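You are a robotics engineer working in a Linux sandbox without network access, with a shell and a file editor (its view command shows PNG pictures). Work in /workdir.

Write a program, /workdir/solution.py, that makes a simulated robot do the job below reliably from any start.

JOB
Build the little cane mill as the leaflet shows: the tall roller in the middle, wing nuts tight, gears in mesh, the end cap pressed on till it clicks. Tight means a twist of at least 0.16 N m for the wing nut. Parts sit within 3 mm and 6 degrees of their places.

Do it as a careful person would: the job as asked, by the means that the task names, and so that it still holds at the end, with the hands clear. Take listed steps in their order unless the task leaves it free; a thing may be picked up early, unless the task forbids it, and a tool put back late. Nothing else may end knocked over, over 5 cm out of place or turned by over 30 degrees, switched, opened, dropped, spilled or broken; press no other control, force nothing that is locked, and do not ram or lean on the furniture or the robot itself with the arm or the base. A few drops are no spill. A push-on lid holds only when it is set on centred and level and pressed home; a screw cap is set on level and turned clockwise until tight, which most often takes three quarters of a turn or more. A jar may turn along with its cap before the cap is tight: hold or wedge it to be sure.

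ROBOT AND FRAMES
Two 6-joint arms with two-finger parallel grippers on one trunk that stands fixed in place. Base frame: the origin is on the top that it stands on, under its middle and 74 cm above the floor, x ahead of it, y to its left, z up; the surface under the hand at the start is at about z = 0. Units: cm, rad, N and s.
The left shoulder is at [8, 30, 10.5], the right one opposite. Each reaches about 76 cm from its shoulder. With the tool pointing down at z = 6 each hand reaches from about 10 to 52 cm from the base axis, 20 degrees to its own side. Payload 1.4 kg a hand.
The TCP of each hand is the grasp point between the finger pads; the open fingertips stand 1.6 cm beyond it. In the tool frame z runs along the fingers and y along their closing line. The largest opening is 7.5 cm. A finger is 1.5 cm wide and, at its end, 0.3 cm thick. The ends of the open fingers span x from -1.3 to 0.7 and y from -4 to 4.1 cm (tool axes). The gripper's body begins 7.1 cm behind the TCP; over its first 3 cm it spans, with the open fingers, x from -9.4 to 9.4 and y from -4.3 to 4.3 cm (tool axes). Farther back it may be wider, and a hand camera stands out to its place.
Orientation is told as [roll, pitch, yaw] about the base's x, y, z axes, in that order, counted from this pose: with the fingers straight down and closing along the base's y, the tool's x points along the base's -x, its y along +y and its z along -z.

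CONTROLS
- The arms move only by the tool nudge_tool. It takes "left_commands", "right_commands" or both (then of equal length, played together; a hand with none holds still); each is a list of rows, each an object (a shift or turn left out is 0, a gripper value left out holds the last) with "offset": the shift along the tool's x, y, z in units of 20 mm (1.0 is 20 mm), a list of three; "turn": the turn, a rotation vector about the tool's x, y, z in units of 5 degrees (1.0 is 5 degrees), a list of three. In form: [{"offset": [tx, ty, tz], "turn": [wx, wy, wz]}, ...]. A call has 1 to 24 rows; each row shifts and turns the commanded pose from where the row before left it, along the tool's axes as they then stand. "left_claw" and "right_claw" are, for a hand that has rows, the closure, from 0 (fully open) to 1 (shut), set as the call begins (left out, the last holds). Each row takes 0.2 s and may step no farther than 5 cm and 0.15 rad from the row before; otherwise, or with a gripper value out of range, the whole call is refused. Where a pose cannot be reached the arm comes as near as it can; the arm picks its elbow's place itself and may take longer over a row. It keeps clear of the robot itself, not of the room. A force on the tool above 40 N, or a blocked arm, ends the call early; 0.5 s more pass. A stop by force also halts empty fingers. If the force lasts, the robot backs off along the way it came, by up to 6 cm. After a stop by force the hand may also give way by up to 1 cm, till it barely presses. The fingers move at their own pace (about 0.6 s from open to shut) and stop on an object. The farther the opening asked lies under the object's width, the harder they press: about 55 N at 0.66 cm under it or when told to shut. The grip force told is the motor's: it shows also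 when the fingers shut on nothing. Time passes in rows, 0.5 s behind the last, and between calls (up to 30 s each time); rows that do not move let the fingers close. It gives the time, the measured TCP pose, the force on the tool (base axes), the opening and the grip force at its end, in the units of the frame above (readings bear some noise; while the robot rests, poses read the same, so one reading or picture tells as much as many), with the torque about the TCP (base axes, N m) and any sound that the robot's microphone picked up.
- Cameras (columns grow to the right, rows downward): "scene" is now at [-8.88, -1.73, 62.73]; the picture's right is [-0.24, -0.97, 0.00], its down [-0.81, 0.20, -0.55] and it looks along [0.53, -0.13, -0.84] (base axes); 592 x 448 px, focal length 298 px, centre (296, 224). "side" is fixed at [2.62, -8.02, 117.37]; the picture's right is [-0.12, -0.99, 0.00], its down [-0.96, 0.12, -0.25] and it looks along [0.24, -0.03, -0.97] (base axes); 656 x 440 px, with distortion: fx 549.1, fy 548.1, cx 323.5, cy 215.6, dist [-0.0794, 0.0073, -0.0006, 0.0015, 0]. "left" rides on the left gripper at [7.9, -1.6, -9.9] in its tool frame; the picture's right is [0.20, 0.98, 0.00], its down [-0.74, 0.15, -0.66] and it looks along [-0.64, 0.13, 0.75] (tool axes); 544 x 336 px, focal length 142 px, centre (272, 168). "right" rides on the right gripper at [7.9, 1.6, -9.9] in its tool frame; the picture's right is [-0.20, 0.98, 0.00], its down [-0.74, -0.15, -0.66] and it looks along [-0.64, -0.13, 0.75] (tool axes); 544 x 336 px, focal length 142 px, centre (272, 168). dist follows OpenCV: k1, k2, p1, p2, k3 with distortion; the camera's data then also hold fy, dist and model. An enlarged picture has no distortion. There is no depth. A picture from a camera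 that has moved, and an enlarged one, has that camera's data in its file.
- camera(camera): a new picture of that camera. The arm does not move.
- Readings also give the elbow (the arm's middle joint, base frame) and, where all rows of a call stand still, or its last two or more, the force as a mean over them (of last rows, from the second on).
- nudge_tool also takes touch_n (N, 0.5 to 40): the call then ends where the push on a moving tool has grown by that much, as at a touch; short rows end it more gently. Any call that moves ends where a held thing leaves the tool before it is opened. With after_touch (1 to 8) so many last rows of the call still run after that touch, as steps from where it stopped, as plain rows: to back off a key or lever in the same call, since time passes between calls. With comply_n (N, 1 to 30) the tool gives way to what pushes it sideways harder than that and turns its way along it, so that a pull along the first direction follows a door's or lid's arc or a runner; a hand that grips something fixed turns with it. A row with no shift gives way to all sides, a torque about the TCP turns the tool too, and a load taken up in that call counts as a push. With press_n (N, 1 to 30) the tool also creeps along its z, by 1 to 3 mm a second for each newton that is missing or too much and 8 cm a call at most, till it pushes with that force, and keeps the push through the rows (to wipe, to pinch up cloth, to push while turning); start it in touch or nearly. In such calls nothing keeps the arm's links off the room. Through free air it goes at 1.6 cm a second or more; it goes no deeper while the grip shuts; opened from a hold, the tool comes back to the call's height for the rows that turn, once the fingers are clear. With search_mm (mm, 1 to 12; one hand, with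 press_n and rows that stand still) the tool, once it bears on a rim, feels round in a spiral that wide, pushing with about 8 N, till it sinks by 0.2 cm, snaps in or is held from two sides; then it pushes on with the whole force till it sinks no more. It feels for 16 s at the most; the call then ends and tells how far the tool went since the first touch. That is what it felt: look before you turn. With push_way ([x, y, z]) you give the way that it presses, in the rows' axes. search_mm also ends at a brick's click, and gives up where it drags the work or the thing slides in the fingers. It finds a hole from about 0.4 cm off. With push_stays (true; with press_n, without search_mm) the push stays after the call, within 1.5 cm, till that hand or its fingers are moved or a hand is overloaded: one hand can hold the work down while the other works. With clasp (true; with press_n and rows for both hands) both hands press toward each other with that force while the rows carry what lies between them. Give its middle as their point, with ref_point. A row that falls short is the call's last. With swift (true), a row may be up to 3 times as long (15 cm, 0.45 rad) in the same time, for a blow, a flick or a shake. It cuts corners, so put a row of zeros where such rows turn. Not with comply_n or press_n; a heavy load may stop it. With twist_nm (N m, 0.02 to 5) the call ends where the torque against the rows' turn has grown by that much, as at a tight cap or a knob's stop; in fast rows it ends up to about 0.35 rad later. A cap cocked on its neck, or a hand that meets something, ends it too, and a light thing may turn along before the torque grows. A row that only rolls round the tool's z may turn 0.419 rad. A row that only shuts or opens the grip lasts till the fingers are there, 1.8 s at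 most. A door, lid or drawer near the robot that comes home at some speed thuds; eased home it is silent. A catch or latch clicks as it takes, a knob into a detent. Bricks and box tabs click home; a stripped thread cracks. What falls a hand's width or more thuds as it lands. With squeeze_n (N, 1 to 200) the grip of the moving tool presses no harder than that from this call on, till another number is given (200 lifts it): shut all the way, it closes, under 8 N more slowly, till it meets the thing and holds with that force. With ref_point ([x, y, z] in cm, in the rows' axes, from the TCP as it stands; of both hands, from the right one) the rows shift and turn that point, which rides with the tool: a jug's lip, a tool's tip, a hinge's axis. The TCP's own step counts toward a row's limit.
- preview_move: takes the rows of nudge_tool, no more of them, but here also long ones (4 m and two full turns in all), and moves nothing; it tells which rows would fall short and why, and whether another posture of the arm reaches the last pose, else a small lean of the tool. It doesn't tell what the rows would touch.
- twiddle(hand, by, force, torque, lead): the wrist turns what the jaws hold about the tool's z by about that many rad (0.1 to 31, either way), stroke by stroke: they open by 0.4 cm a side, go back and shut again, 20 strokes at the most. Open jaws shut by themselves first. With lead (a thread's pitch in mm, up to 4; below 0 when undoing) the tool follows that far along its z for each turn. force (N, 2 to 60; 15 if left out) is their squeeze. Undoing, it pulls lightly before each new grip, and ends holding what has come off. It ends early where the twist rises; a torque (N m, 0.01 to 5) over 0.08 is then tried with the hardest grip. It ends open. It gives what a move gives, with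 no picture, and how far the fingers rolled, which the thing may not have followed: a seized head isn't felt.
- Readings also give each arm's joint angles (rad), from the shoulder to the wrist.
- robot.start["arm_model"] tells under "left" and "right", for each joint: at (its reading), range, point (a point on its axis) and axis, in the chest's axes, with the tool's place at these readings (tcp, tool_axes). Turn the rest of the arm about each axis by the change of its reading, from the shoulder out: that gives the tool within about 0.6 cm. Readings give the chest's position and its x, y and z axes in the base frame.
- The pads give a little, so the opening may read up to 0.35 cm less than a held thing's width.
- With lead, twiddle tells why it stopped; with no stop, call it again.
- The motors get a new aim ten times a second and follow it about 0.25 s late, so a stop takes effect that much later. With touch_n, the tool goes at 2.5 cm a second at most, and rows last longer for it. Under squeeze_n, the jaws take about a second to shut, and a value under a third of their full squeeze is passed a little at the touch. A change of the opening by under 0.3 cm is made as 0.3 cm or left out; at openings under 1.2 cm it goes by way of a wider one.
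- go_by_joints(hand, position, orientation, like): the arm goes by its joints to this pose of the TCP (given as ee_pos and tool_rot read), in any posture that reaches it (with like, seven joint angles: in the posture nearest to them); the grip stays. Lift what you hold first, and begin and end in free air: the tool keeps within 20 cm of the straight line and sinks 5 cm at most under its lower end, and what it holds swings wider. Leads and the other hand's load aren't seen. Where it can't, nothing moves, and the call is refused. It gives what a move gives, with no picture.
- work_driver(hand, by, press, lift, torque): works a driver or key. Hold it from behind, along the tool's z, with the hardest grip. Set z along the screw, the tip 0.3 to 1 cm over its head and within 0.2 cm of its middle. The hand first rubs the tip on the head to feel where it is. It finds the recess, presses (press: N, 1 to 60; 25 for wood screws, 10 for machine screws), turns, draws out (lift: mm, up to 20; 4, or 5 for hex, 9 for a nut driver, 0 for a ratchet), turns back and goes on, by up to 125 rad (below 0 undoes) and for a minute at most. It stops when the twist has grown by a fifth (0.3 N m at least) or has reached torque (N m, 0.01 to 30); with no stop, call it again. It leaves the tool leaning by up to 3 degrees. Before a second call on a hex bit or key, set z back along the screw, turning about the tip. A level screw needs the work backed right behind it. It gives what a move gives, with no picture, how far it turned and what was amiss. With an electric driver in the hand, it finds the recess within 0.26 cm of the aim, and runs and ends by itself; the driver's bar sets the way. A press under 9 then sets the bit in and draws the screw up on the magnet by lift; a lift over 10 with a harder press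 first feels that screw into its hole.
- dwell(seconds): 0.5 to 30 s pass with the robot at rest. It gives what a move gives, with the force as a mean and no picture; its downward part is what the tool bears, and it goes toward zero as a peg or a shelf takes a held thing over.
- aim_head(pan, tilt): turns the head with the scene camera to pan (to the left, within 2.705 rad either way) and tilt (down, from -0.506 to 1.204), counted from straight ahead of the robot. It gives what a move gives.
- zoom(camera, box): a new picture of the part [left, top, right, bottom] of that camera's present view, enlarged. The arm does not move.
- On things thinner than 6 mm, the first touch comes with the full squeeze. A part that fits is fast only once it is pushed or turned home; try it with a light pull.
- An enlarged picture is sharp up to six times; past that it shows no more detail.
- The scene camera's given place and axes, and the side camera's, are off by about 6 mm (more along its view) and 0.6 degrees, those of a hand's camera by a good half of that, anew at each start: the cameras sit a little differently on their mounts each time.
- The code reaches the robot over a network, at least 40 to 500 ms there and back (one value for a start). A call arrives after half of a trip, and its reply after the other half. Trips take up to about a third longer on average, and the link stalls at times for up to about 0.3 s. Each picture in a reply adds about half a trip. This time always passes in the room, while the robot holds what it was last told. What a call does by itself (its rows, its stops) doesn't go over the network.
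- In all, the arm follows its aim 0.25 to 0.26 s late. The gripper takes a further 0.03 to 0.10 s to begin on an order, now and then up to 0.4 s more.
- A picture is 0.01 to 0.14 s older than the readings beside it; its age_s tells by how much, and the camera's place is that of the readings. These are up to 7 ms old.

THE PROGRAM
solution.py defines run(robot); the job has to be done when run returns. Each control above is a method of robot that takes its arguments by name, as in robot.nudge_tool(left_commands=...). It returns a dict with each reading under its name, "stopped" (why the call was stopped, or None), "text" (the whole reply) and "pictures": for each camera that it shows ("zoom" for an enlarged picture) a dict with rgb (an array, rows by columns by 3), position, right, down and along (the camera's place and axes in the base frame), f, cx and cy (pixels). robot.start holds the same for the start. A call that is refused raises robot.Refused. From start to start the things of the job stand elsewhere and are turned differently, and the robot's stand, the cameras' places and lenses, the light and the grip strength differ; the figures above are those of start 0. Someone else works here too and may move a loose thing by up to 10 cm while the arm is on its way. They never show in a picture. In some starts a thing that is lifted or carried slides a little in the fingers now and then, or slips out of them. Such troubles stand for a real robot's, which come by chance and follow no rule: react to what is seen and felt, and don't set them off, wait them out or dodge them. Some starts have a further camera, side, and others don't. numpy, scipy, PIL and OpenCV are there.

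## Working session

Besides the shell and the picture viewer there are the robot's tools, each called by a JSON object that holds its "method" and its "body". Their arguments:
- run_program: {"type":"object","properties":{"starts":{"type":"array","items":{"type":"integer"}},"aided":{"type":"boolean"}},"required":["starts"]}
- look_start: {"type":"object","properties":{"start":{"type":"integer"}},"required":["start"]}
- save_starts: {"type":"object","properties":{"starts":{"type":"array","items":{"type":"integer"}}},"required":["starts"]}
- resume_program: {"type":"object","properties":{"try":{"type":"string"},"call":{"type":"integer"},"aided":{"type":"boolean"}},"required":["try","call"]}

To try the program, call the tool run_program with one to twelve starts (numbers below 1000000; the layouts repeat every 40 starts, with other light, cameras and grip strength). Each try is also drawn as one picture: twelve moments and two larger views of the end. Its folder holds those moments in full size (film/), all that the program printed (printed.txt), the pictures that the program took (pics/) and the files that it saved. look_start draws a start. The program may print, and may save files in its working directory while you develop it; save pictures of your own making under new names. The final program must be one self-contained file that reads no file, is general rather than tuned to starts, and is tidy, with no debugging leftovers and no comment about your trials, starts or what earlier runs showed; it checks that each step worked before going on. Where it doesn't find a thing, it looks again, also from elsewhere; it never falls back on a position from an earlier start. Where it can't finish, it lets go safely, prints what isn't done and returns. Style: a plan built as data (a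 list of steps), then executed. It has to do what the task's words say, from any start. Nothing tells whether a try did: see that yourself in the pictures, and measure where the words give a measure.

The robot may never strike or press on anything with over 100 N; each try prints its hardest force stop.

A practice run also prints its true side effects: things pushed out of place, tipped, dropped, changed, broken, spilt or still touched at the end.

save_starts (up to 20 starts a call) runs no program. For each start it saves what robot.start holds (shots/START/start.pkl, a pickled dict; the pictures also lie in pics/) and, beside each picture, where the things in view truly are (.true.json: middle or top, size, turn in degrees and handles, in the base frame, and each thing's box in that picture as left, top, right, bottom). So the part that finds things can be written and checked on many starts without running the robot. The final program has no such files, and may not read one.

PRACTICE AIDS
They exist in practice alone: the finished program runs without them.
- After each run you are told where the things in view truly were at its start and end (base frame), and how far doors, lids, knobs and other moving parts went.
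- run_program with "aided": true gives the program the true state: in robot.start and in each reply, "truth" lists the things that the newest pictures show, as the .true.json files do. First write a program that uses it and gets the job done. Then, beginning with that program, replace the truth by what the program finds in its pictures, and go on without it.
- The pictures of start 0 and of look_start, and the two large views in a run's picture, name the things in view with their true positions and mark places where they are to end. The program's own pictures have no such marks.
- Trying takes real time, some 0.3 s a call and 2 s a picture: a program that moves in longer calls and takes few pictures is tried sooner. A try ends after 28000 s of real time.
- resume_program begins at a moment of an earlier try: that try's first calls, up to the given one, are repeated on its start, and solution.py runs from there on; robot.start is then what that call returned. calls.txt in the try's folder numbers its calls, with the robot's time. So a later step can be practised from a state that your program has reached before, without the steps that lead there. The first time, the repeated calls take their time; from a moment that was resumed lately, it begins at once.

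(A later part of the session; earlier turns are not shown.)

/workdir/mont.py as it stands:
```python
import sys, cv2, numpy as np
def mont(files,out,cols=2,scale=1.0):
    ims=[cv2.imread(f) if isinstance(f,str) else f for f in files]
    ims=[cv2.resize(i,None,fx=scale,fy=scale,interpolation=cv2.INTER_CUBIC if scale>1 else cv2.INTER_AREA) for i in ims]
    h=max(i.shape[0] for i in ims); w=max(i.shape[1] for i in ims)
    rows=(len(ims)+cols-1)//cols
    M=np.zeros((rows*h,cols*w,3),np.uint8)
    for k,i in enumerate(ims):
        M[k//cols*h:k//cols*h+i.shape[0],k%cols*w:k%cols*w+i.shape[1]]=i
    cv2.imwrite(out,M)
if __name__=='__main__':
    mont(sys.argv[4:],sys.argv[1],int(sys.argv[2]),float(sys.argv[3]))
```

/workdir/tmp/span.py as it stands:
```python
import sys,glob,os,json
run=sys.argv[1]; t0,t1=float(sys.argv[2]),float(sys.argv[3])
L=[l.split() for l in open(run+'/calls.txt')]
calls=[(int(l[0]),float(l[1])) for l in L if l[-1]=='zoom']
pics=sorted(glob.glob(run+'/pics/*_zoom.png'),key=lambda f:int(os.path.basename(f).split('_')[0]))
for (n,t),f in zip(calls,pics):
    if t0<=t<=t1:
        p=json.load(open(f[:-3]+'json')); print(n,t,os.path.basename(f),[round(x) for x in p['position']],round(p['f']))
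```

View /workdir/tmp/m.png

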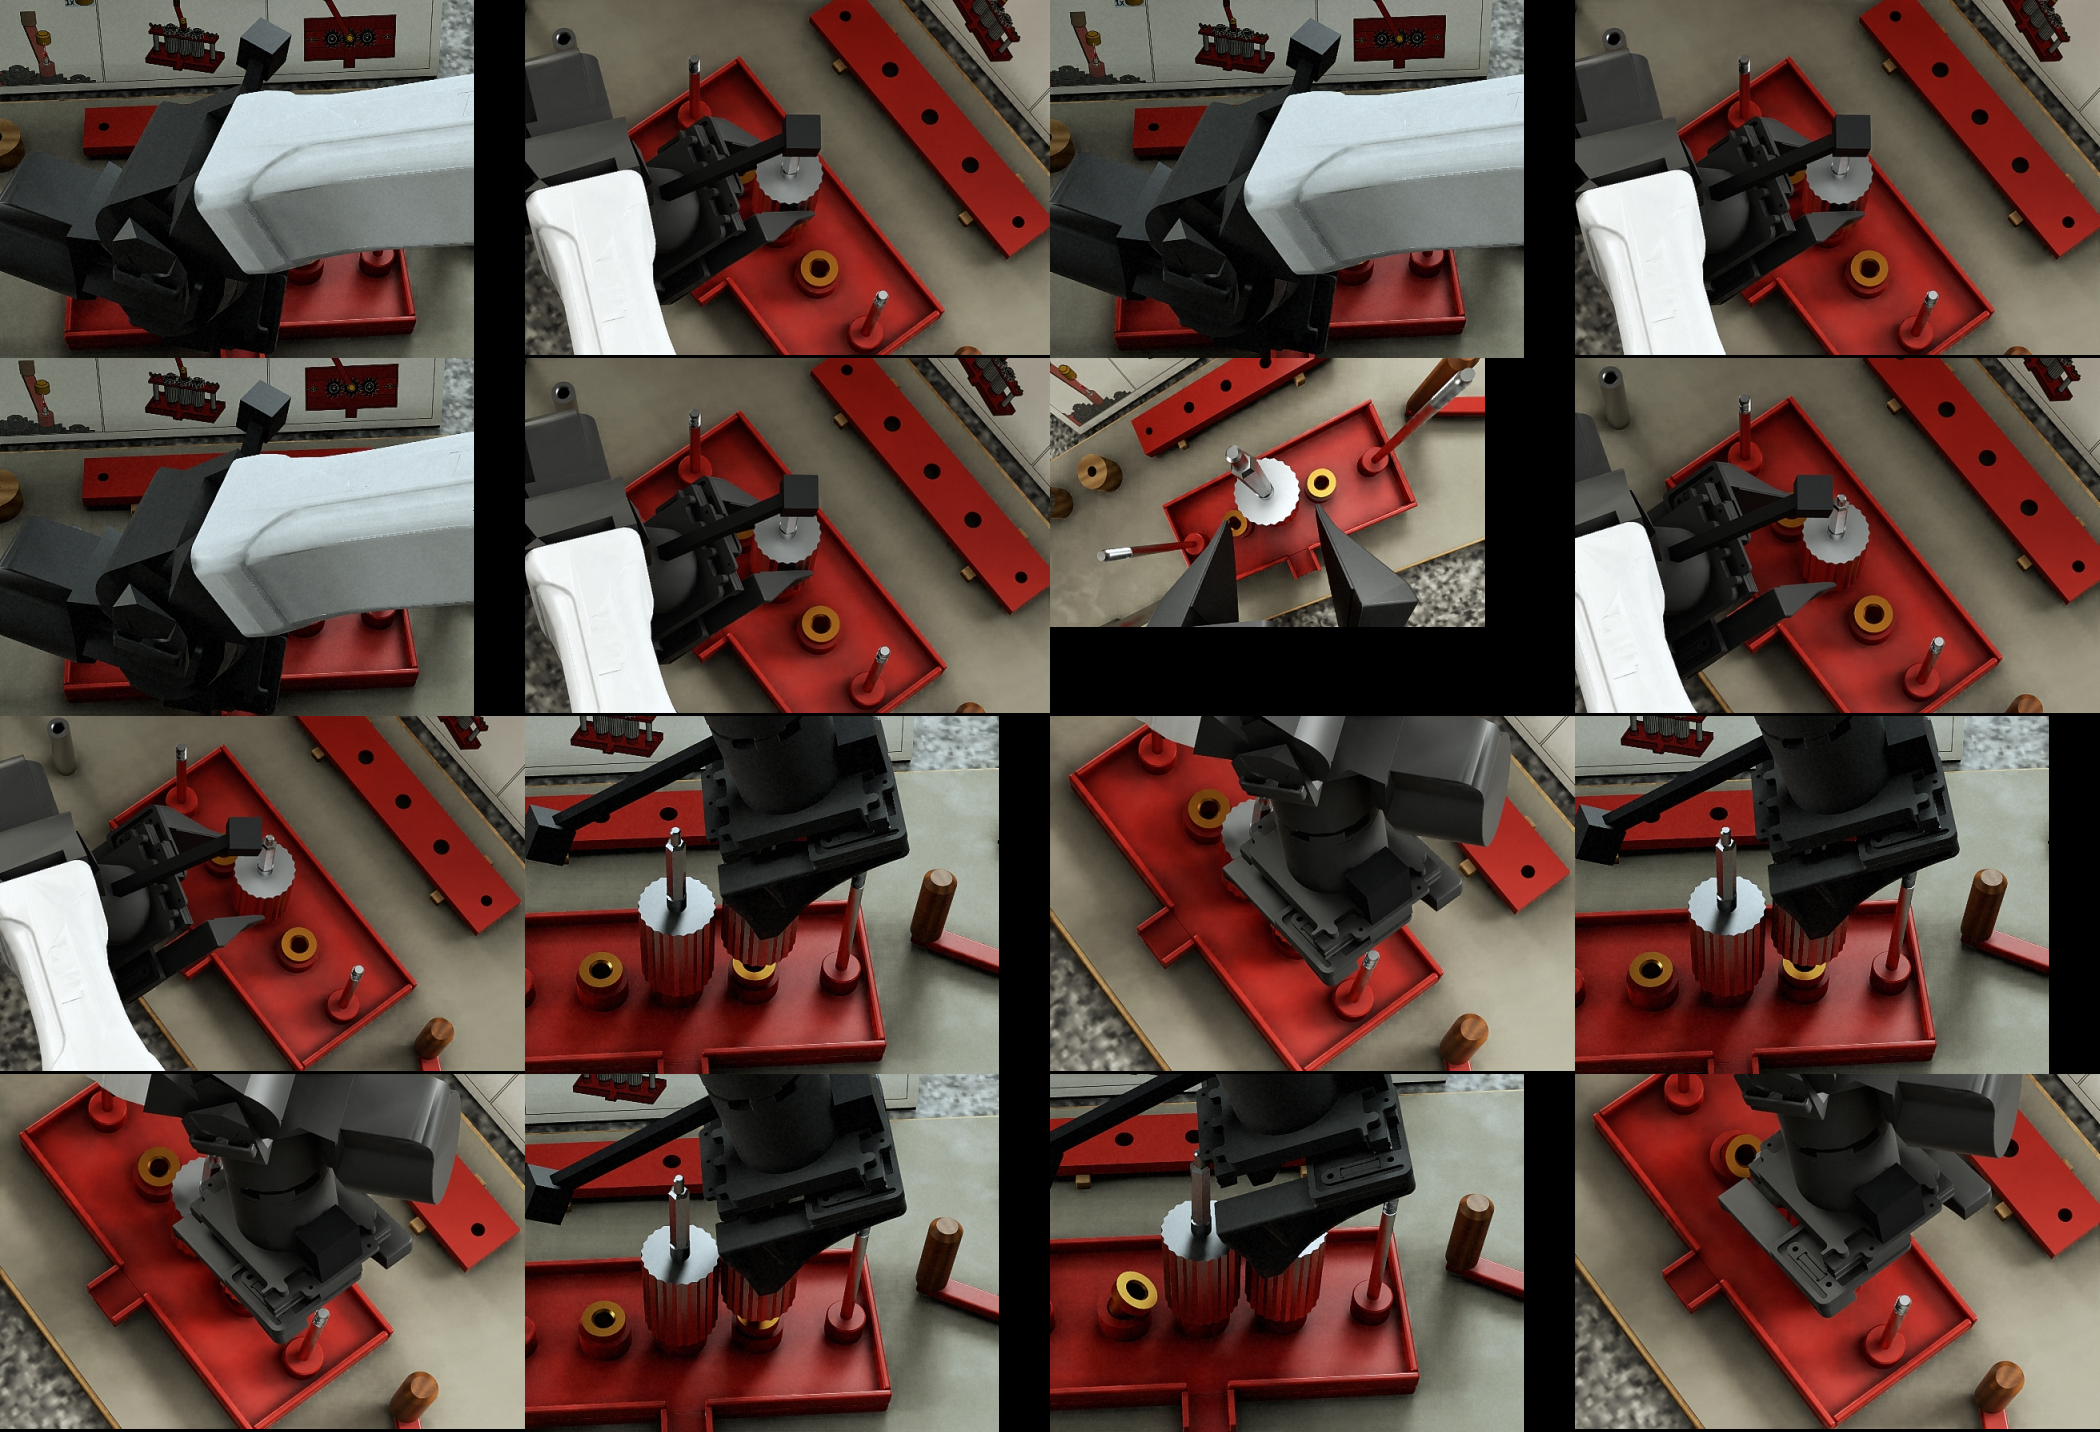

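```bash
cd /workdir && ls runs/071_start416; python3 tmp/span.py runs/071_start416 560 1080 | awk '{printf "%s %s %s %s%s%s | ", $1,$2,substr($3,1,4),$4,$5,$6; if (NR%6==0) print ""}' | head -120; awk '$2>=560 && $2<=1000' runs/071_start416/calls.txt | grep -v zoom | awk '{printf "%s@%s ", $1, $2}'
```

```text
calls.txt
film
film.png
pics
printed.txt
solution.py
446 567.6 486_ [30,4,19] | 447 567.8 487_ [-9,0,63] | 448 568.0 488_ [37,-37,149] | 449 568.2 489_ [30,4,19] | 450 568.3 490_ [30,4,19] | 451 568.5 491_ [-9,0,63] | 
452 568.6 492_ [37,-37,149] | 455 571.0 495_ [30,4,18] | 456 571.2 496_ [30,4,18] | 457 571.3 497_ [-9,0,63] | 458 571.5 498_ [37,-37,149] | 466 579.7 507_ [30,5,20] | 
467 579.9 508_ [-9,0,63] | 468 580.0 509_ [37,-37,149] | 469 580.6 510_ [-9,0,63] | 470 580.8 511_ [37,-37,149] | 474 595.7 515_ [19,33,7] | 475 595.8 516_ [-9,0,63] | 
476 596.0 517_ [37,-37,149] | 481 603.0 522_ [22,33,8] | 482 603.2 523_ [-9,0,63] | 483 603.3 524_ [37,-37,149] | 486 610.3 528_ [44,36,23] | 487 610.5 529_ [-9,0,63] | 
488 610.6 530_ [37,-37,149] | 489 610.8 531_ [44,36,23] | 490 611.0 532_ [44,36,23] | 491 611.1 533_ [-9,0,63] | 492 611.3 534_ [37,-37,149] | 495 613.9 537_ [44,36,22] | 
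496 614.1 538_ [44,36,22] | 497 614.2 539_ [-9,0,63] | 498 614.4 540_ [37,-37,149] | 506 623.7 548_ [44,36,23] | 507 623.9 549_ [44,36,22] | 508 624.0 550_ [-9,0,63] | 
509 624.2 551_ [37,-37,149] | 513 627.2 555_ [44,36,22] | 514 627.4 556_ [44,36,22] | 515 627.5 557_ [-9,0,63] | 516 627.7 558_ [37,-37,149] | 525 638.0 567_ [44,36,23] | 
526 638.1 568_ [44,36,23] | 527 638.3 569_ [-9,0,63] | 528 638.4 570_ [37,-37,149] | 530 639.9 572_ [44,36,22] | 531 640.0 573_ [44,36,22] | 532 640.2 574_ [-9,0,63] | 
533 640.3 575_ [37,-37,149] | 543 651.8 586_ [44,36,22] | 544 651.9 587_ [44,36,22] | 545 652.0 588_ [-9,0,63] | 546 652.2 589_ [37,-37,149] | 549 654.4 592_ [44,36,22] | 
550 654.6 593_ [44,36,22] | 551 654.7 594_ [-9,0,63] | 552 654.9 595_ [37,-37,149] | 561 665.2 604_ [44,36,23] | 562 665.3 605_ [44,36,23] | 563 665.5 606_ [-9,0,63] | 
564 665.6 607_ [37,-37,149] | 568 668.6 611_ [44,36,22] | 569 668.8 612_ [44,36,22] | 570 668.9 613_ [-9,0,63] | 571 669.1 614_ [37,-37,149] | 580 679.2 624_ [44,36,22] | 
581 679.4 625_ [44,36,22] | 582 679.5 626_ [-9,0,63] | 583 679.7 627_ [37,-37,149] | 586 681.9 630_ [44,36,22] | 587 682.0 631_ [44,36,22] | 588 682.1 632_ [-9,0,63] | 
589 682.3 633_ [37,-37,149] | 598 692.4 642_ [44,36,23] | 599 692.5 643_ [-9,0,63] | 600 692.6 644_ [37,-37,149] | 613 721.8 658_ [-9,0,63] | 614 721.9 659_ [37,-37,149] | 
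615 722.3 660_ [-9,0,63] | 616 722.4 661_ [37,-37,149] | 617 722.6 662_ [-9,0,63] | 618 722.8 663_ [37,-37,149] | 619 723.0 664_ [-9,0,63] | 620 723.1 665_ [37,-37,149] | 
621 723.3 666_ [-9,0,63] | 622 723.5 667_ [37,-37,149] | 623 723.7 668_ [-9,0,63] | 624 723.8 669_ [37,-37,149] | 625 724.0 670_ [-9,0,63] | 626 724.2 671_ [37,-37,149] | 
627 724.4 672_ [-9,0,63] | 628 724.5 673_ [37,-37,149] | 629 724.7 674_ [-9,0,63] | 630 724.9 675_ [37,-37,149] | 631 725.0 676_ [-9,0,63] | 632 725.2 677_ [37,-37,149] | 
633 725.4 678_ [-9,0,63] | 634 725.5 679_ [37,-37,149] | 635 725.7 680_ [-9,0,63] | 636 725.9 681_ [37,-37,149] | 641 743.1 686_ [12,5,6] | 642 743.3 687_ [-9,0,63] | 
643 743.4 688_ [37,-37,149] | 651 753.3 696_ [12,2,7] | 652 753.4 697_ [-9,0,63] | 653 753.6 698_ [37,-37,149] | 657 764.0 703_ [44,36,23] | 658 764.1 704_ [-9,0,63] | 
659 764.3 705_ [37,-37,149] | 660 764.5 706_ [44,36,23] | 661 764.6 707_ [44,36,23] | 662 764.8 708_ [-9,0,63] | 663 765.0 709_ [37,-37,149] | 666 767.5 712_ [44,36,22] | 
667 767.6 713_ [44,36,22] | 668 767.8 714_ [-9,0,63] | 669 767.9 715_ [37,-37,149] | 671 769.2 717_ [44,36,22] | 672 769.4 718_ [44,36,22] | 673 769.5 719_ [-9,0,63] | 
674 769.7 720_ [37,-37,149] | 677 771.8 723_ [44,36,22] | 678 772.0 724_ [44,36,22] | 679 772.1 725_ [-9,0,63] | 680 772.2 726_ [37,-37,149] | 682 773.6 728_ [44,36,22] | 
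683 773.7 729_ [44,36,22] | 684 773.9 730_ [-9,0,63] | 685 774.0 731_ [37,-37,149] | 689 782.0 735_ [44,36,22] | 690 782.2 736_ [44,36,22] | 691 782.3 737_ [-9,0,63] | 
692 782.5 738_ [37,-37,149] | 702 794.6 748_ [43,34,22] | 703 794.7 749_ [43,34,22] | 704 794.9 750_ [-9,0,63] | 705 795.0 751_ [37,-37,149] | 709 797.9 755_ [43,33,21] | 
710 798.0 756_ [43,33,21] | 711 798.2 757_ [-9,0,63] | 712 798.3 758_ [37,-37,149] | 714 799.6 761_ [43,33,21] | 715 799.7 762_ [43,33,21] | 716 799.9 763_ [-9,0,63] | 
717 800.0 764_ [37,-37,149] | 720 802.1 767_ [43,32,21] | 721 802.2 768_ [43,32,21] | 722 802.4 769_ [-9,0,63] | 723 802.5 770_ [37,-37,149] | 727 805.6 774_ [42,32,21] | 
728 805.7 775_ [42,32,21] | 729 805.9 776_ [-9,0,63] | 730 806.0 777_ [37,-37,149] | 734 809.0 781_ [42,31,20] | 735 809.2 782_ [42,31,20] | 736 809.3 783_ [-9,0,63] | 
737 809.5 784_ [37,-37,149] | 782 859.5 830_ [42,29,21] | 783 859.6 831_ [42,29,21] | 784 859.8 832_ [-9,0,63] | 785 860.0 833_ [37,-37,149] | 789 863.5 837_ [42,31,21] | 
790 863.7 838_ [42,31,21] | 791 863.8 839_ [-9,0,63] | 792 864.0 840_ [37,-37,149] | 796 867.1 844_ [42,30,21] | 797 867.2 845_ [42,30,21] | 798 867.4 846_ [-9,0,63] | 
799 867.5 847_ [37,-37,149] | 803 871.2 851_ [43,30,21] | 804 871.4 852_ [43,30,21] | 805 871.5 853_ [-9,0,63] | 806 871.7 854_ [37,-37,149] | 810 874.5 858_ [42,30,21] | 
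811 874.7 859_ [42,30,21] | 812 874.8 860_ [-9,0,63] | 813 875.0 861_ [37,-37,149] | 817 877.8 865_ [42,29,21] | 818 878.0 866_ [42,29,21] | 819 878.1 867_ [-9,0,63] | 
820 878.3 868_ [37,-37,149] | 865 926.1 914_ [42,30,21] | 866 926.3 915_ [42,30,20] | 867 926.4 916_ [-9,0,63] | 868 926.6 917_ [37,-37,149] | 869 933.8 918_ [42,30,20] | 
870 934.0 920_ [-9,0,63] | 871 934.1 921_ [37,-37,149] | 875 947.1 925_ [7,5,14] | 876 947.2 926_ [-9,0,63] | 877 947.4 927_ [37,-37,149] | 888 966.7 938_ [-9,0,63] | 
889 966.9 939_ [37,-37,149] | 890 967.2 940_ [-9,0,63] | 891 967.4 941_ [37,-37,149] | 892 967.6 942_ [-9,0,63] | 893 967.7 943_ [37,-37,149] | 894 967.9 944_ [-9,0,63] | 
895 968.3 945_ [37,-37,149] | 896 968.5 946_ [-9,0,63] | 897 968.7 947_ [37,-37,149] | 898 968.9 948_ [-9,0,63] | 899 969.0 949_ [37,-37,149] | 900 969.3 950_ [-9,0,63] | 
901 969.4 951_ [37,-37,149] | 902 969.6 952_ [-9,0,63] | 903 969.8 953_ [37,-37,149] | 904 970.0 954_ [-9,0,63] | 905 970.1 955_ [37,-37,149] | 906 970.3 956_ [-9,0,63] | 
907 970.5 957_ [37,-37,149] | 908 970.7 958_ [-9,0,63] | 909 970.9 959_ [37,-37,149] | 910 971.1 960_ [-9,0,63] | 911 971.2 961_ [37,-37,149] | 916 988.6 967_ [4,10,6] | 
917 988.7 968_ [-9,0,63] | 918 988.9 969_ [37,-37,149] | 923 995.7 974_ [6,7,7] | 924 995.9 975_ [-9,0,63] | 925 996.0 976_ [37,-37,149] | 929 1007.0 980_ [44,36,23] | 
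930 1007.1 981_ [-9,0,63] | 931 1007.3 982_ [37,-37,149] | 932 1007.5 983_ [44,36,23] | 933 1007.6 984_ [44,36,23] | 934 1007.8 985_ [-9,0,63] | 935 1008.0 986_ [37,-37,149] | 
939 1011.0 990_ [44,36,22] | 940 1011.2 991_ [44,36,22] | 941 1011.3 992_ [-9,0,63] | 942 1011.5 993_ [37,-37,149] | 946 1014.4 997_ [44,36,22] | 947 1014.6 998_ [44,36,22] | 
948 1014.7 999_ [-9,0,63] | 949 1014.9 1000 [37,-37,149] | 952 1017.0 1003 [44,36,22] | 953 1017.1 1004 [44,36,22] | 954 1017.3 1005 [-9,0,63] | 955 1017.4 1006 [37,-37,149] | 
963 1026.9 1014 [44,36,23] | 964 1027.1 1015 [44,36,23] | 965 1027.2 1016 [-9,0,63] | 966 1027.4 1017 [37,-37,149] | 970 1030.6 1021 [44,36,22] | 971 1030.7 1022 [44,36,22] | 
972 1030.9 1023 [-9,0,63] | 973 1031.0 1024 [37,-37,149] | 982 1041.5 1034 [44,36,23] | 983 1041.7 1035 [44,36,23] | 984 1041.8 1036 [-9,0,63] | 985 1042.0 1037 [37,-37,149] | 
988 1044.3 1040 [44,36,22] | 989 1044.5 1041 [44,36,22] | 990 1044.6 1042 [-9,0,63] | 991 1044.8 1043 [37,-37,149] | 1001 1056.3 1053 [44,36,22] | 1002 1056.4 1054 [44,36,22] | 
1003 1056.6 1055 [-9,0,63] | 1004 1056.8 1056 [37,-37,149] | 1007 1059.1 1059 [44,36,22] | 1008 1059.2 1060 [44,36,22] | 1009 1059.4 1061 [-9,0,63] | 1010 1059.5 1062 [37,-37,149] | 
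1013 1061.9 1065 [44,36,22] | 1014 1062.1 1066 [44,36,22] | 1015 1062.2 1067 [-9,0,63] | 1016 1062.4 1068 [37,-37,149] | 1025 1072.9 1077 [44,36,23] | 1026 1073.1 1078 [44,36,23] | 
1027 1073.2 1079 [-9,0,63] | 1028 1073.4 1080 [37,-37,149] | 1032 1076.6 1084 [44,36,22] | 1033 1076.8 1085 [44,36,22] | 1034 1076.9 1086 [-9,0,63] | 1035 1077.1 1087 [37,-37,149] | 
443@564.8 444@566.7 445@567.5 453@570.2 454@571.0 459@573.0 460@574.2 461@575.2 462@576.2 463@577.0 464@578.0 465@579.6 471@589.8 472@591.1 473@595.6 477@597.3 478@599.0 479@600.5 480@602.9 484@609.0 485@610.2 493@613.0 494@613.8 499@615.9 500@616.9 501@618.1 502@619.3 503@620.1 504@621.2 505@623.6 510@625.5 511@626.3 512@627.1 517@629.3 518@630.3 519@631.5 520@632.3 521@633.5 522@634.3 523@635.5 524@637.9 529@639.8 534@641.9 535@642.9 536@644.1 537@644.9 538@646.1 539@646.9 540@648.2 541@649.0 542@651.6 547@653.5 548@654.3 553@656.5 554@657.5 555@658.7 556@659.5 557@660.7 558@661.5 559@662.7 560@665.1 565@667.0 566@667.8 567@668.5 572@670.6 573@671.6 574@672.8 575@673.5 576@674.8 577@675.6 578@676.8 579@679.1 584@680.9 585@681.6 590@683.7 591@684.7 592@685.9 593@686.7 594@687.9 595@688.7 596@689.9 597@692.3 601@698.8 602@703.0 603@703.8 604@705.0 605@706.4 606@707.5 607@708.8 608@709.6 609@710.6 610@712.2 611@717.9 612@721.7 637@732.6 638@738.3 639@742.2 640@743.0 644@744.7 645@745.5 646@746.7 647@748.3 648@749.1 649@750.8 650@753.2 654@759.4 655@763.1 656@763.9 664@766.6 665@767.4 670@769.1 675@770.9 676@771.7 681@773.5 686@780.4 687@781.2 688@782.0 693@784.5 694@785.3 695@786.3 696@787.3 697@788.5 698@789.8 699@790.6 700@791.8 701@794.5 706@796.2 707@797.0 708@797.8 713@799.5 718@801.2 719@802.0 724@803.9 725@804.7 726@805.5 731@807.4 732@808.1 733@809.0 738@811.1 739@811.9 740@813.0 741@814.4 742@815.4 743@816.6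 744@817.8 745@818.8 746@820.0 747@821.2 748@822.2 749@823.4 750@824.6 751@825.6 752@826.8 753@828.2 754@829.3 755@830.5 756@831.7 757@832.5 758@833.7 759@834.9 760@835.9 761@837.0 762@838.3 763@839.5 764@840.7 765@841.9 766@842.7 767@843.9 768@845.0 769@845.9 770@847.0 771@848.2 772@849.2 773@850.4 774@851.6 775@852.4 776@853.6 777@854.8 778@855.8 779@857.0 780@858.2 781@859.4 786@861.8 787@862.6 788@863.4 793@865.4 794@866.2 795@867.0 800@869.5 801@870.3 802@871.1 807@872.9 808@873.7 809@874.5 814@876.2 815@877.0 816@877.7 821@879.8 822@880.6 823@881.4 824@882.4 825@883.4 826@884.6 827@887.0 828@888.4 829@889.4 830@890.6 831@891.4 832@892.6 833@893.4 834@894.6 835@895.4 836@896.6 837@897.4 838@898.6 839@899.4 840@900.8 841@901.5 842@902.8 843@903.5 844@904.7 845@905.5 846@906.7 847@907.5 848@908.7 849@909.5 850@910.7 851@911.5 852@912.7 853@913.5 854@914.7 855@915.5 856@916.7 857@917.5 858@918.7 859@919.5 860@920.3 861@921.6 862@922.6 863@923.8 864@926.0 872@935.6 873@942.0 874@947.0 878@949.1 879@950.3 880@951.5 881@952.5 882@953.6 883@954.4 884@955.4 885@957.0 886@963.0 887@966.6 912@979.2 913@984.9 914@987.7 915@988.5 919@990.1 920@991.7 921@993.2 922@995.6 
```

```bash
cd /workdir && cat src/e_arm.py
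```

```text
# ---------------------------------------------------------------- the hands' and arms' bodies

OPEN = 7.5
FINGERTIP = np.array([0.0, 0.0, 1.6])
CAMERA_BOX = {"left": (8.25, -1.7, -10.3), "right": (8.25, 1.7, -10.3)}
PARKED = {"left": [(1.9, -0.1, 1.75, 0.95, 0, 0), (1.0, -0.5, 1.2, 1.2, 0, 0)],
          "right": [(-2.35, 0.2, 1.55, 0.9, 0, 0), (-1.2, -0.5, 1.2, 1.2, 0, 0)]}


def finger_thickness(z):
    return float(np.interp(z, [-4.5, -2.0, 0.0, 1.6], [2.4, 1.4, 0.7, 0.3]))


def finger_shape(sign):
    """A finger in the tool's frame, with its pad at y = 0."""
    s = Shape(0.3)
    for outline in ([(0.65, 1.6), (-0.7, 1.6), (-4.5, -2.4), (-4.5, -6.3), (0.9, -6.3)],
                    [(-4.5, -2.4), (-9.5, -4.5), (-9.5, -6.3), (-4.5, -6.3)]):
        s.block([(x, 0, z) for x, z in outline], [(x, sign * finger_thickness(z), z) for x, z in outline], False)
    return s.finish()


def open_fingers_shape():
    """The outline that the hand's camera sees of its open fingers, in the tool's frame."""
    s = Shape(0.08)
    corners = np.array([(0.577, 2.304, -4.942), (0.564, 0.761, -1.227), (0.537, 0.278, 1.574), (0.468, 0.021, 1.553),
                        (-0.708, -0.018, 1.37), (-3.763, 0.129, -2.051)]) + Y * OPEN / 2
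    for (a, b), sign in itertools.product(zip(corners, corners[1:]), (1, -1)):
        s.line(a * (1, sign, 1), b * (1, sign, 1))
    return s.finish()


def palm_shape():
    s = Shape(0.3)
    s.box(-9.6, 1.0, -4.4, 4.4, -8.3, -5.3, False)
    s.drum(3.1, -19.0, -8.3, (-HAND_OFFSET, 0))
    return s.finish()


FINGER_SHAPES, PALM_SHAPE = {sign: finger_shape(sign) for sign in (1, -1)}, palm_shape()


def hand_covers(T, opening):
    fingers = [(shape, T @ pose(Y * sign * opening / 2)) for sign, shape in FINGER_SHAPES.items()]
    return fingers + [(PALM_SHAPE, T)]


@lru_cache(maxsize=None)
def hand_balls(side, opening):
    """Balls (x, y, z, radius) that fill a hand, in the tool's frame."""
    balls = []
    for z in (1.42, 1.0, 0.55, 0.05, -0.5, -1.15, -1.9, -2.75, -3.7, -4.7):
        r = finger_thickness(z) / 2
        back = np.interp(z, [-4.5, -2.4, 1.6], [-9.5, -4.5, -0.7]) + 1.1 * r
        for x in np.linspace(back, 0.7 - 0.8 * r, min(6, round((0.7 - back) / 0.45))):
            balls += [(x, sign * (opening / 2 + r), z, r) for sign in (1, -1)]
    balls += [(x, y, -7.0, 2.0) for x in np.linspace(-8.2, -0.4, 5) for y in (-3.1, -1.0, 1.0, 3.1)]
    balls += [(-HAND_OFFSET, 0, z, 3.5) for z in (-10, -13, -16)] + [(-8, 0, -9.5, 2.0)]
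    balls += [(*p, 1.2) for p in np.linspace((-0.5, 0, -11.5), CAMERA_BOX[side], 7)[:-1]]
    return np.array(balls + [(*CAMERA_BOX[side], 2.2)])


def link_ends(points, axes):
    """The thick parts of an arm as (from, to, radius)."""
    base, shoulder, elbow, bend, wrist = (points[..., i, :] for i in range(5))
    motor = wrist - 7.0 * axes[..., 4, :]
    return [(base - 8 * Z, shoulder, 4.5), (shoulder, elbow, 4.2), (elbow, bend, 4.2), (bend, motor, 3.8),
            (wrist, motor, 3.3)]


def line_distance(pts, a, b):
    off, along = pts - a, b - a
    share = np.clip((off * along).sum(-1) / (along * along).sum(-1), 0, 1)
    return np.linalg.norm(off - share[..., None] * along, axis=-1)


def body_clearance(side, points, axes, T, opening):
    """For an arm's postures in the base frame, how far its hand keeps from it, the foot plates and the parked arm,
    and its wrist from the axis of its base, near which the arm can't follow a path."""
    finger = np.array([(-0.1, -0.2, 0.1, 1.8), (-3.7, 1.3, -2.7, 1.2), (-0.2, 1.4, -5.7, 2.1), (-6.5, 1.0, -6.5, 2.8)])
    balls = np.vstack([finger + (0, opening / 2, 0, 0), (-7.2, 1.6, -8.3, 3.5), (-1.7, 1.2, -8.3, 3.7)])
    balls = np.vstack([balls, balls * (1, -1, 1, 1), (*CAMERA_BOX[side][:2], -11.0, 2.0)])
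    pts = balls[:, :3] @ T[:, :3, :3].transpose(0, 2, 1) + T[:, None, :3, 3]
    other = "left" if side == "right" else "right"
    shoulder, elbow, parked = points[:, 1:2], points[:, 2:3], chain(other, PARKED[other][0])[0][1:3]
    gaps = [np.linalg.norm(np.maximum(abs(pts - base + 6 * Z) - (1.3, 7.9, 0), 0), axis=-1) - 2.3
            for base in ARM_BASE.values()]
    gaps += [line_distance(pts, shoulder, elbow) - 4.1, line_distance(pts, *parked) - 5.2]
    wrist = np.stack([points[:, 3], points[:, 4], points[:, 4] - 7.0 * axes[:, 4]], 1)
    camera = np.linalg.norm(pts[:, -1:] - shoulder, axis=-1) - 7.4
    off_axis = ((points[:, 4:5] - points[:, :1]) * cross(axes[:, 1:2], Z)).sum(-1) - 3.0
    return np.hstack([np.min(gaps, 0) - balls[:, 3], camera, off_axis, line_distance(wrist, *parked) - 9.0]).min(1)


# ---------------------------------------------------------------- an arm: its errors and its moves

ERROR_SIZES = np.r_[[0.7] * 3, [0.8 * DEG] * 3, [2.0 * DEG] * 6, [0.3] * 3, [0.3 * DEG] * 3, [0.5 * DEG] * 3]
STIFFNESS = np.array([300.0, 350.0, 220.0, 17.0, 10.0, 10.0])


class Trouble(Exception):
    """A step went otherwise than planned."""


class Link:
    """The robot, with its latest readings and the number of clicks that it has heard."""

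    def __init__(self, robot):
        self.robot, self.last, self.clicks = robot, robot.start, 0

    def call(self, name, **arguments):
        try:
            reply = getattr(self.robot, name)(**arguments)
        except self.robot.Refused as refusal:
            raise Trouble(f"{name} was refused: {refusal}") from refusal
        if "left_ee_pos" in reply:
            self.last = reply
        self.clicks += bool(re.search(r"heard:.*(snap|click)", reply["text"]))
        return reply


@dataclass(eq=False)
class Sight:
    """By a view taken at the readings q, the camera was at C; cov is the doubt of that, as a twist round `about`."""
    view: View
    q: np.ndarray
    C: np.ndarray
    about: np.ndarray
    cov: np.ndarray
    score: float


def rows_through(poses):
    steps = [inv(A) @ B for A, B in zip(poses, poses[1:])]
    return [{"offset": (D[:3, 3] / 2).tolist(), "turn": (rotvec(D) / (5 * DEG)).tolist()} for D in steps]


class Arm:
    """One arm. Its methods take true poses in the world; the readings differ from those by
    errors of its stand, joints and camera mount, which it learns from pictures of the mill."""

    def __init__(self, link, side):
        self.link, self.side = link, side
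        self.stand, self.bias = np.eye(4), np.eye(4)
        self.first_mount, self.mount_doubt = inv(self.read()) @ camera_pose(link.robot.start["pictures"][side]), 1.0
        self.errors, self.caution = np.zeros(len(ERROR_SIZES)), 0.0
        self.held, self.in_hand, self.held_width, self.sent = None, None, 0.0, self.read()

    # ---- where it is

    def read(self):
        return read_pose(self.link.last, self.side)

    @property
    def q(self):
        return joints_for(self.side, self.read())[0]

    @property
    def opening(self):
        return float(self.link.last[self.side + "_grip_width"])

    @property
    def base(self):
        e = self.errors
        return self.bias @ self.stand @ shifted(turned(np.eye(4), e[3:6], ARM_BASE[self.side]), e[:3])

    @property
    def mount(self):
        return pose(self.mount_doubt * self.errors[12:15], rot(self.errors[15:18])) @ self.first_mount

    def _slack(self, q):
        """By how much the true joint angles exceed the readings: offsets, and sag under the arm's weight."""
        lean = np.sin(np.cumsum(q[..., 1:4], -1) - [0, FOREARM_BEND, FOREARM_BEND])
        load = np.cumsum((lean * [1.0, 0.6, 0.2])[..., ::-1], -1)[..., ::-1]
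        slack = np.broadcast_to(self.errors[6:12], q.shape).copy()
        slack[..., 1:4] += load * self.errors[18:21]
        return slack

    def chain(self, q):
        points, axes, T = chain(self.side, q + self._slack(q))
        base = self.base
        return apply(base, points), axes @ base[:3, :3].T, base @ T

    def tool_at(self, q):
        return self.chain(np.asarray(q, float))[2]

    @property
    def tool(self):
        return self.tool_at(self.q)

    def joints(self, T):
        """The readings at which the tool has these poses, and how far inside the limits they lie."""
        true, room = joints_for(self.side, inv(self.base) @ T)
        q = true - self._slack(true - self._slack(true))
        room = np.minimum(room, np.minimum(q - JOINT_LOW, JOINT_HIGH - q).min(-1))
        return q, np.minimum(room, q[..., 2] - FOREARM_BEND - 0.25)

    def room(self, q, opening):
        """How far the hand keeps from the robot itself: truly, and by the readings, which its own guard goes by."""
        (points, axes, T), back = self.chain(q), inv(self.stand)
        truly = body_clearance(self.side, apply(back, points), axes @ back[:3, :3].T, back @ T, opening) - 0.25
        return np.minimum(truly, body_clearance(self.side, *chain(self.side, q), opening)) - self.caution

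    def droop(self, q):
        """The torque (N m) with which the held part's weight tries to pivot it between the pads."""
        if not self.held:
            return np.zeros(len(q))
        lever = apply(self.in_hand, self.held.kind.centre) / 100
        return abs(self.tool_at(q)[:, 2, :3] @ cross(lever, Y)) * self.held.kind.weight

    def covers(self, whole=True):
        """The arm, or only what its own camera may see of it, as things that hide others in a picture."""
        points, axes, T = self.chain(self.q)
        links = Shape()
        for a, b, r in link_ends(points, axes)[:None if whole else 2]:
            along = 0.8 * r * unit(b - a)
            links.rod(a - along, b + along, r + 0.8)
        if whole:
            box = apply(T, CAMERA_BOX[self.side])
            links.rod(apply(T, (-1, 0, -11.5)), box, 1.0)
            links.rod(box - 1.6 * T[:3, 2], box + 1.6 * T[:3, 2], 1.8)
        return [(links.finish(), np.eye(4))] + hand_covers(T, self.opening)

    def seen_at(self, T):
        """Take in where the tool truly is; this holds for the poses near by."""
        self.bias = T @ inv(self.tool) @ self.bias

    def camera_at(self, q):
        return self.tool_at(q) @ self.mount

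    def learn(self, sights):
        """Fit the errors to some sights. Returns how far each then disagrees, in units of its doubt."""
        qs, seen, abouts = (np.array([getattr(sight, name) for sight in sights]) for name in ("q", "C", "about"))
        floor = np.diag([0.06] * 3 + [0.12 * DEG] * 3) ** 2
        whiten, unseen = np.linalg.inv(np.linalg.cholesky([sight.cov + floor for sight in sights])), np.linalg.inv(seen)

        def misfits(x):
            self.errors = x * ERROR_SIZES
            D = self.camera_at(qs) @ unseen
            shift = np.einsum("nij,nj->ni", D[:, :3, :3], abouts) + D[:, :3, 3] - abouts
            return np.einsum("nij,nj->ni", whiten, np.hstack([shift, Rotation.from_matrix(D[:, :3, :3]).as_rotvec()]))

        def softened(x):
            each = misfits(x)
            return np.r_[(each / (1 + (each ** 2).mean(1, keepdims=True) / 4) ** 0.25).ravel(), x]

        best = optimize.least_squares(softened, self.errors / ERROR_SIZES, max_nfev=15).x
        return np.sqrt((misfits(best) ** 2).mean(1))

    # ---- moving

    def aim(self, q, force=0.0):
        """The poses to command for these readings. The joints give way under the held part's weight,
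        and under the force with which it is to press down."""
        points, axes, T = chain(self.side, q)
        if not self.held:
            return T
        centre = T[..., :3, :] @ np.r_[apply(self.in_hand, self.held.kind.centre), 1.0]
        torques = (cross((centre[..., None, :] - points) / 100, Z * (force - self.held.kind.weight)) * axes).sum(-1)
        return chain(self.side, q - torques / STIFFNESS)[2]

    def send(self, rows, opening=None, **options):
        """Play rows; returns the last reply. Ends at the first call that is stopped."""
        if opening is not None:
            options[self.side + "_claw"] = float(np.clip(1 - opening / OPEN, 0, 1))
        for first in range(0, len(rows), 24):
            reply = self.link.call("nudge_tool", **{self.side + "_commands": rows[first:first + 24]}, **options)
            if "robot's body" in reply["text"]:
                self.caution += 0.3
                raise Trouble(f"the {self.side} hand came too near its own arm")
            if reply["stopped"]:
                break
        return reply

    def play(self, poses, opening=None, **options):
        """Command these poses, going on from the last one commanded."""
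        rows, self.sent = rows_through([self.sent, *poses]), poses[-1]
        reply = self.send(rows, opening, **options)
        if reply["stopped"]:
            self.sent = self.aim(self.q)
        return reply

    def follow(self, path, pace=1.0):
        """Go along a path of joint readings, slower near its ends and corners."""
        self.sent, poses = self.aim(path[0]), []
        for a, b in zip(path, path[1:]):
            T = chain(self.side, np.linspace(a, b, 41))[2]
            turn = Rotation.from_matrix(T[:-1, :3, :3].transpose(0, 2, 1) @ T[1:, :3, :3]).magnitude()
            effort = np.maximum(np.linalg.norm(np.diff(T[:, :3, 3], axis=0), axis=1) / 4.2, turn / 0.14)
            done = np.r_[0, np.cumsum(effort / pace + 1e-9)]
            count = math.ceil(done[-1] + 1.0)
            speed = np.minimum(np.minimum(np.arange(count) + 1, np.arange(count, 0, -1)) / 2, 1)
            shares = np.interp(np.cumsum(speed) / speed.sum() * done[-1], done, np.linspace(0, 1, 41))
            poses += list(self.aim(a + np.outer(shares, b - a)))
        reply = self.play(poses)
        if reply["stopped"] or gap(self.read(), chain(self.side, path[-1])[2])[0] > 2.5:
            raise Trouble(f"the {self.side} arm fell short of its way ({reply['stopped']})")

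    def reach(self, *targets, force=0.0, step=1.5, **options):
        """Command straight lines through true poses. What the hand touches holds it back like a spring."""
        poses, A, pushed = [], self.tool, self.sent
        for B in targets:
            far, turn = np.maximum(gap(A, B), gap(pushed, self.aim(self.joints(B)[0], force)))
            shares = np.linspace(0, 1, max(1, math.ceil(max(far / step, turn / 0.11))) + 1)[1:]
            line = self.aim(self.joints(np.array([blend(A, B, s) for s in shares]))[0], force)
            lag = pushed @ inv(self.aim(self.joints(A)[0], force))
            poses += [blend(lag @ T, T, s) for T, s in zip(line, shares)]
            A, pushed = B, poses[-1]
        return self.play(poses, **options)

    def glide(self, *targets, **options):
        """Go through true poses in free air, making up for what the hand is off by now."""
        self.sent = self.aim(self.q)
        return self.reach(*targets, **options)

    def settle(self, T, within=0.06, tries=3):
        """Correct the pose till the readings agree with T."""
        for _ in range(tries):
            far, turn = gap(self.tool, T)
            if far < within and turn < 5 * within * DEG + 0.2 * DEG:
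                return
            self.glide(T)

    def sweep(self, poses, opening, **options):
        """Set the fingers, and once they are there go through true poses, one to a row."""
        self.sent = self.aim(self.q)
        return self.play([self.sent] * 3 + list(self.aim(self.joints(np.array(poses))[0])), opening, **options)

    def set_opening(self, opening, **options):
        return self.send([{}], opening, **options)
```

```bash
cd /workdir && P=runs/071_start416/pics; L=""; for n in 515 522 528 529 530 537 538 539 540 624 625 626 627 703 712 713 714 715 735 736 737 738 748 749 750 751 781 782 783 784; do [ -f $P/${n}_zoom.png ] && L="$L $P/${n}_zoom.png"; done; python3 mont.py tmp/m.png 6 0.55 $L
```

```text
(no output)
```

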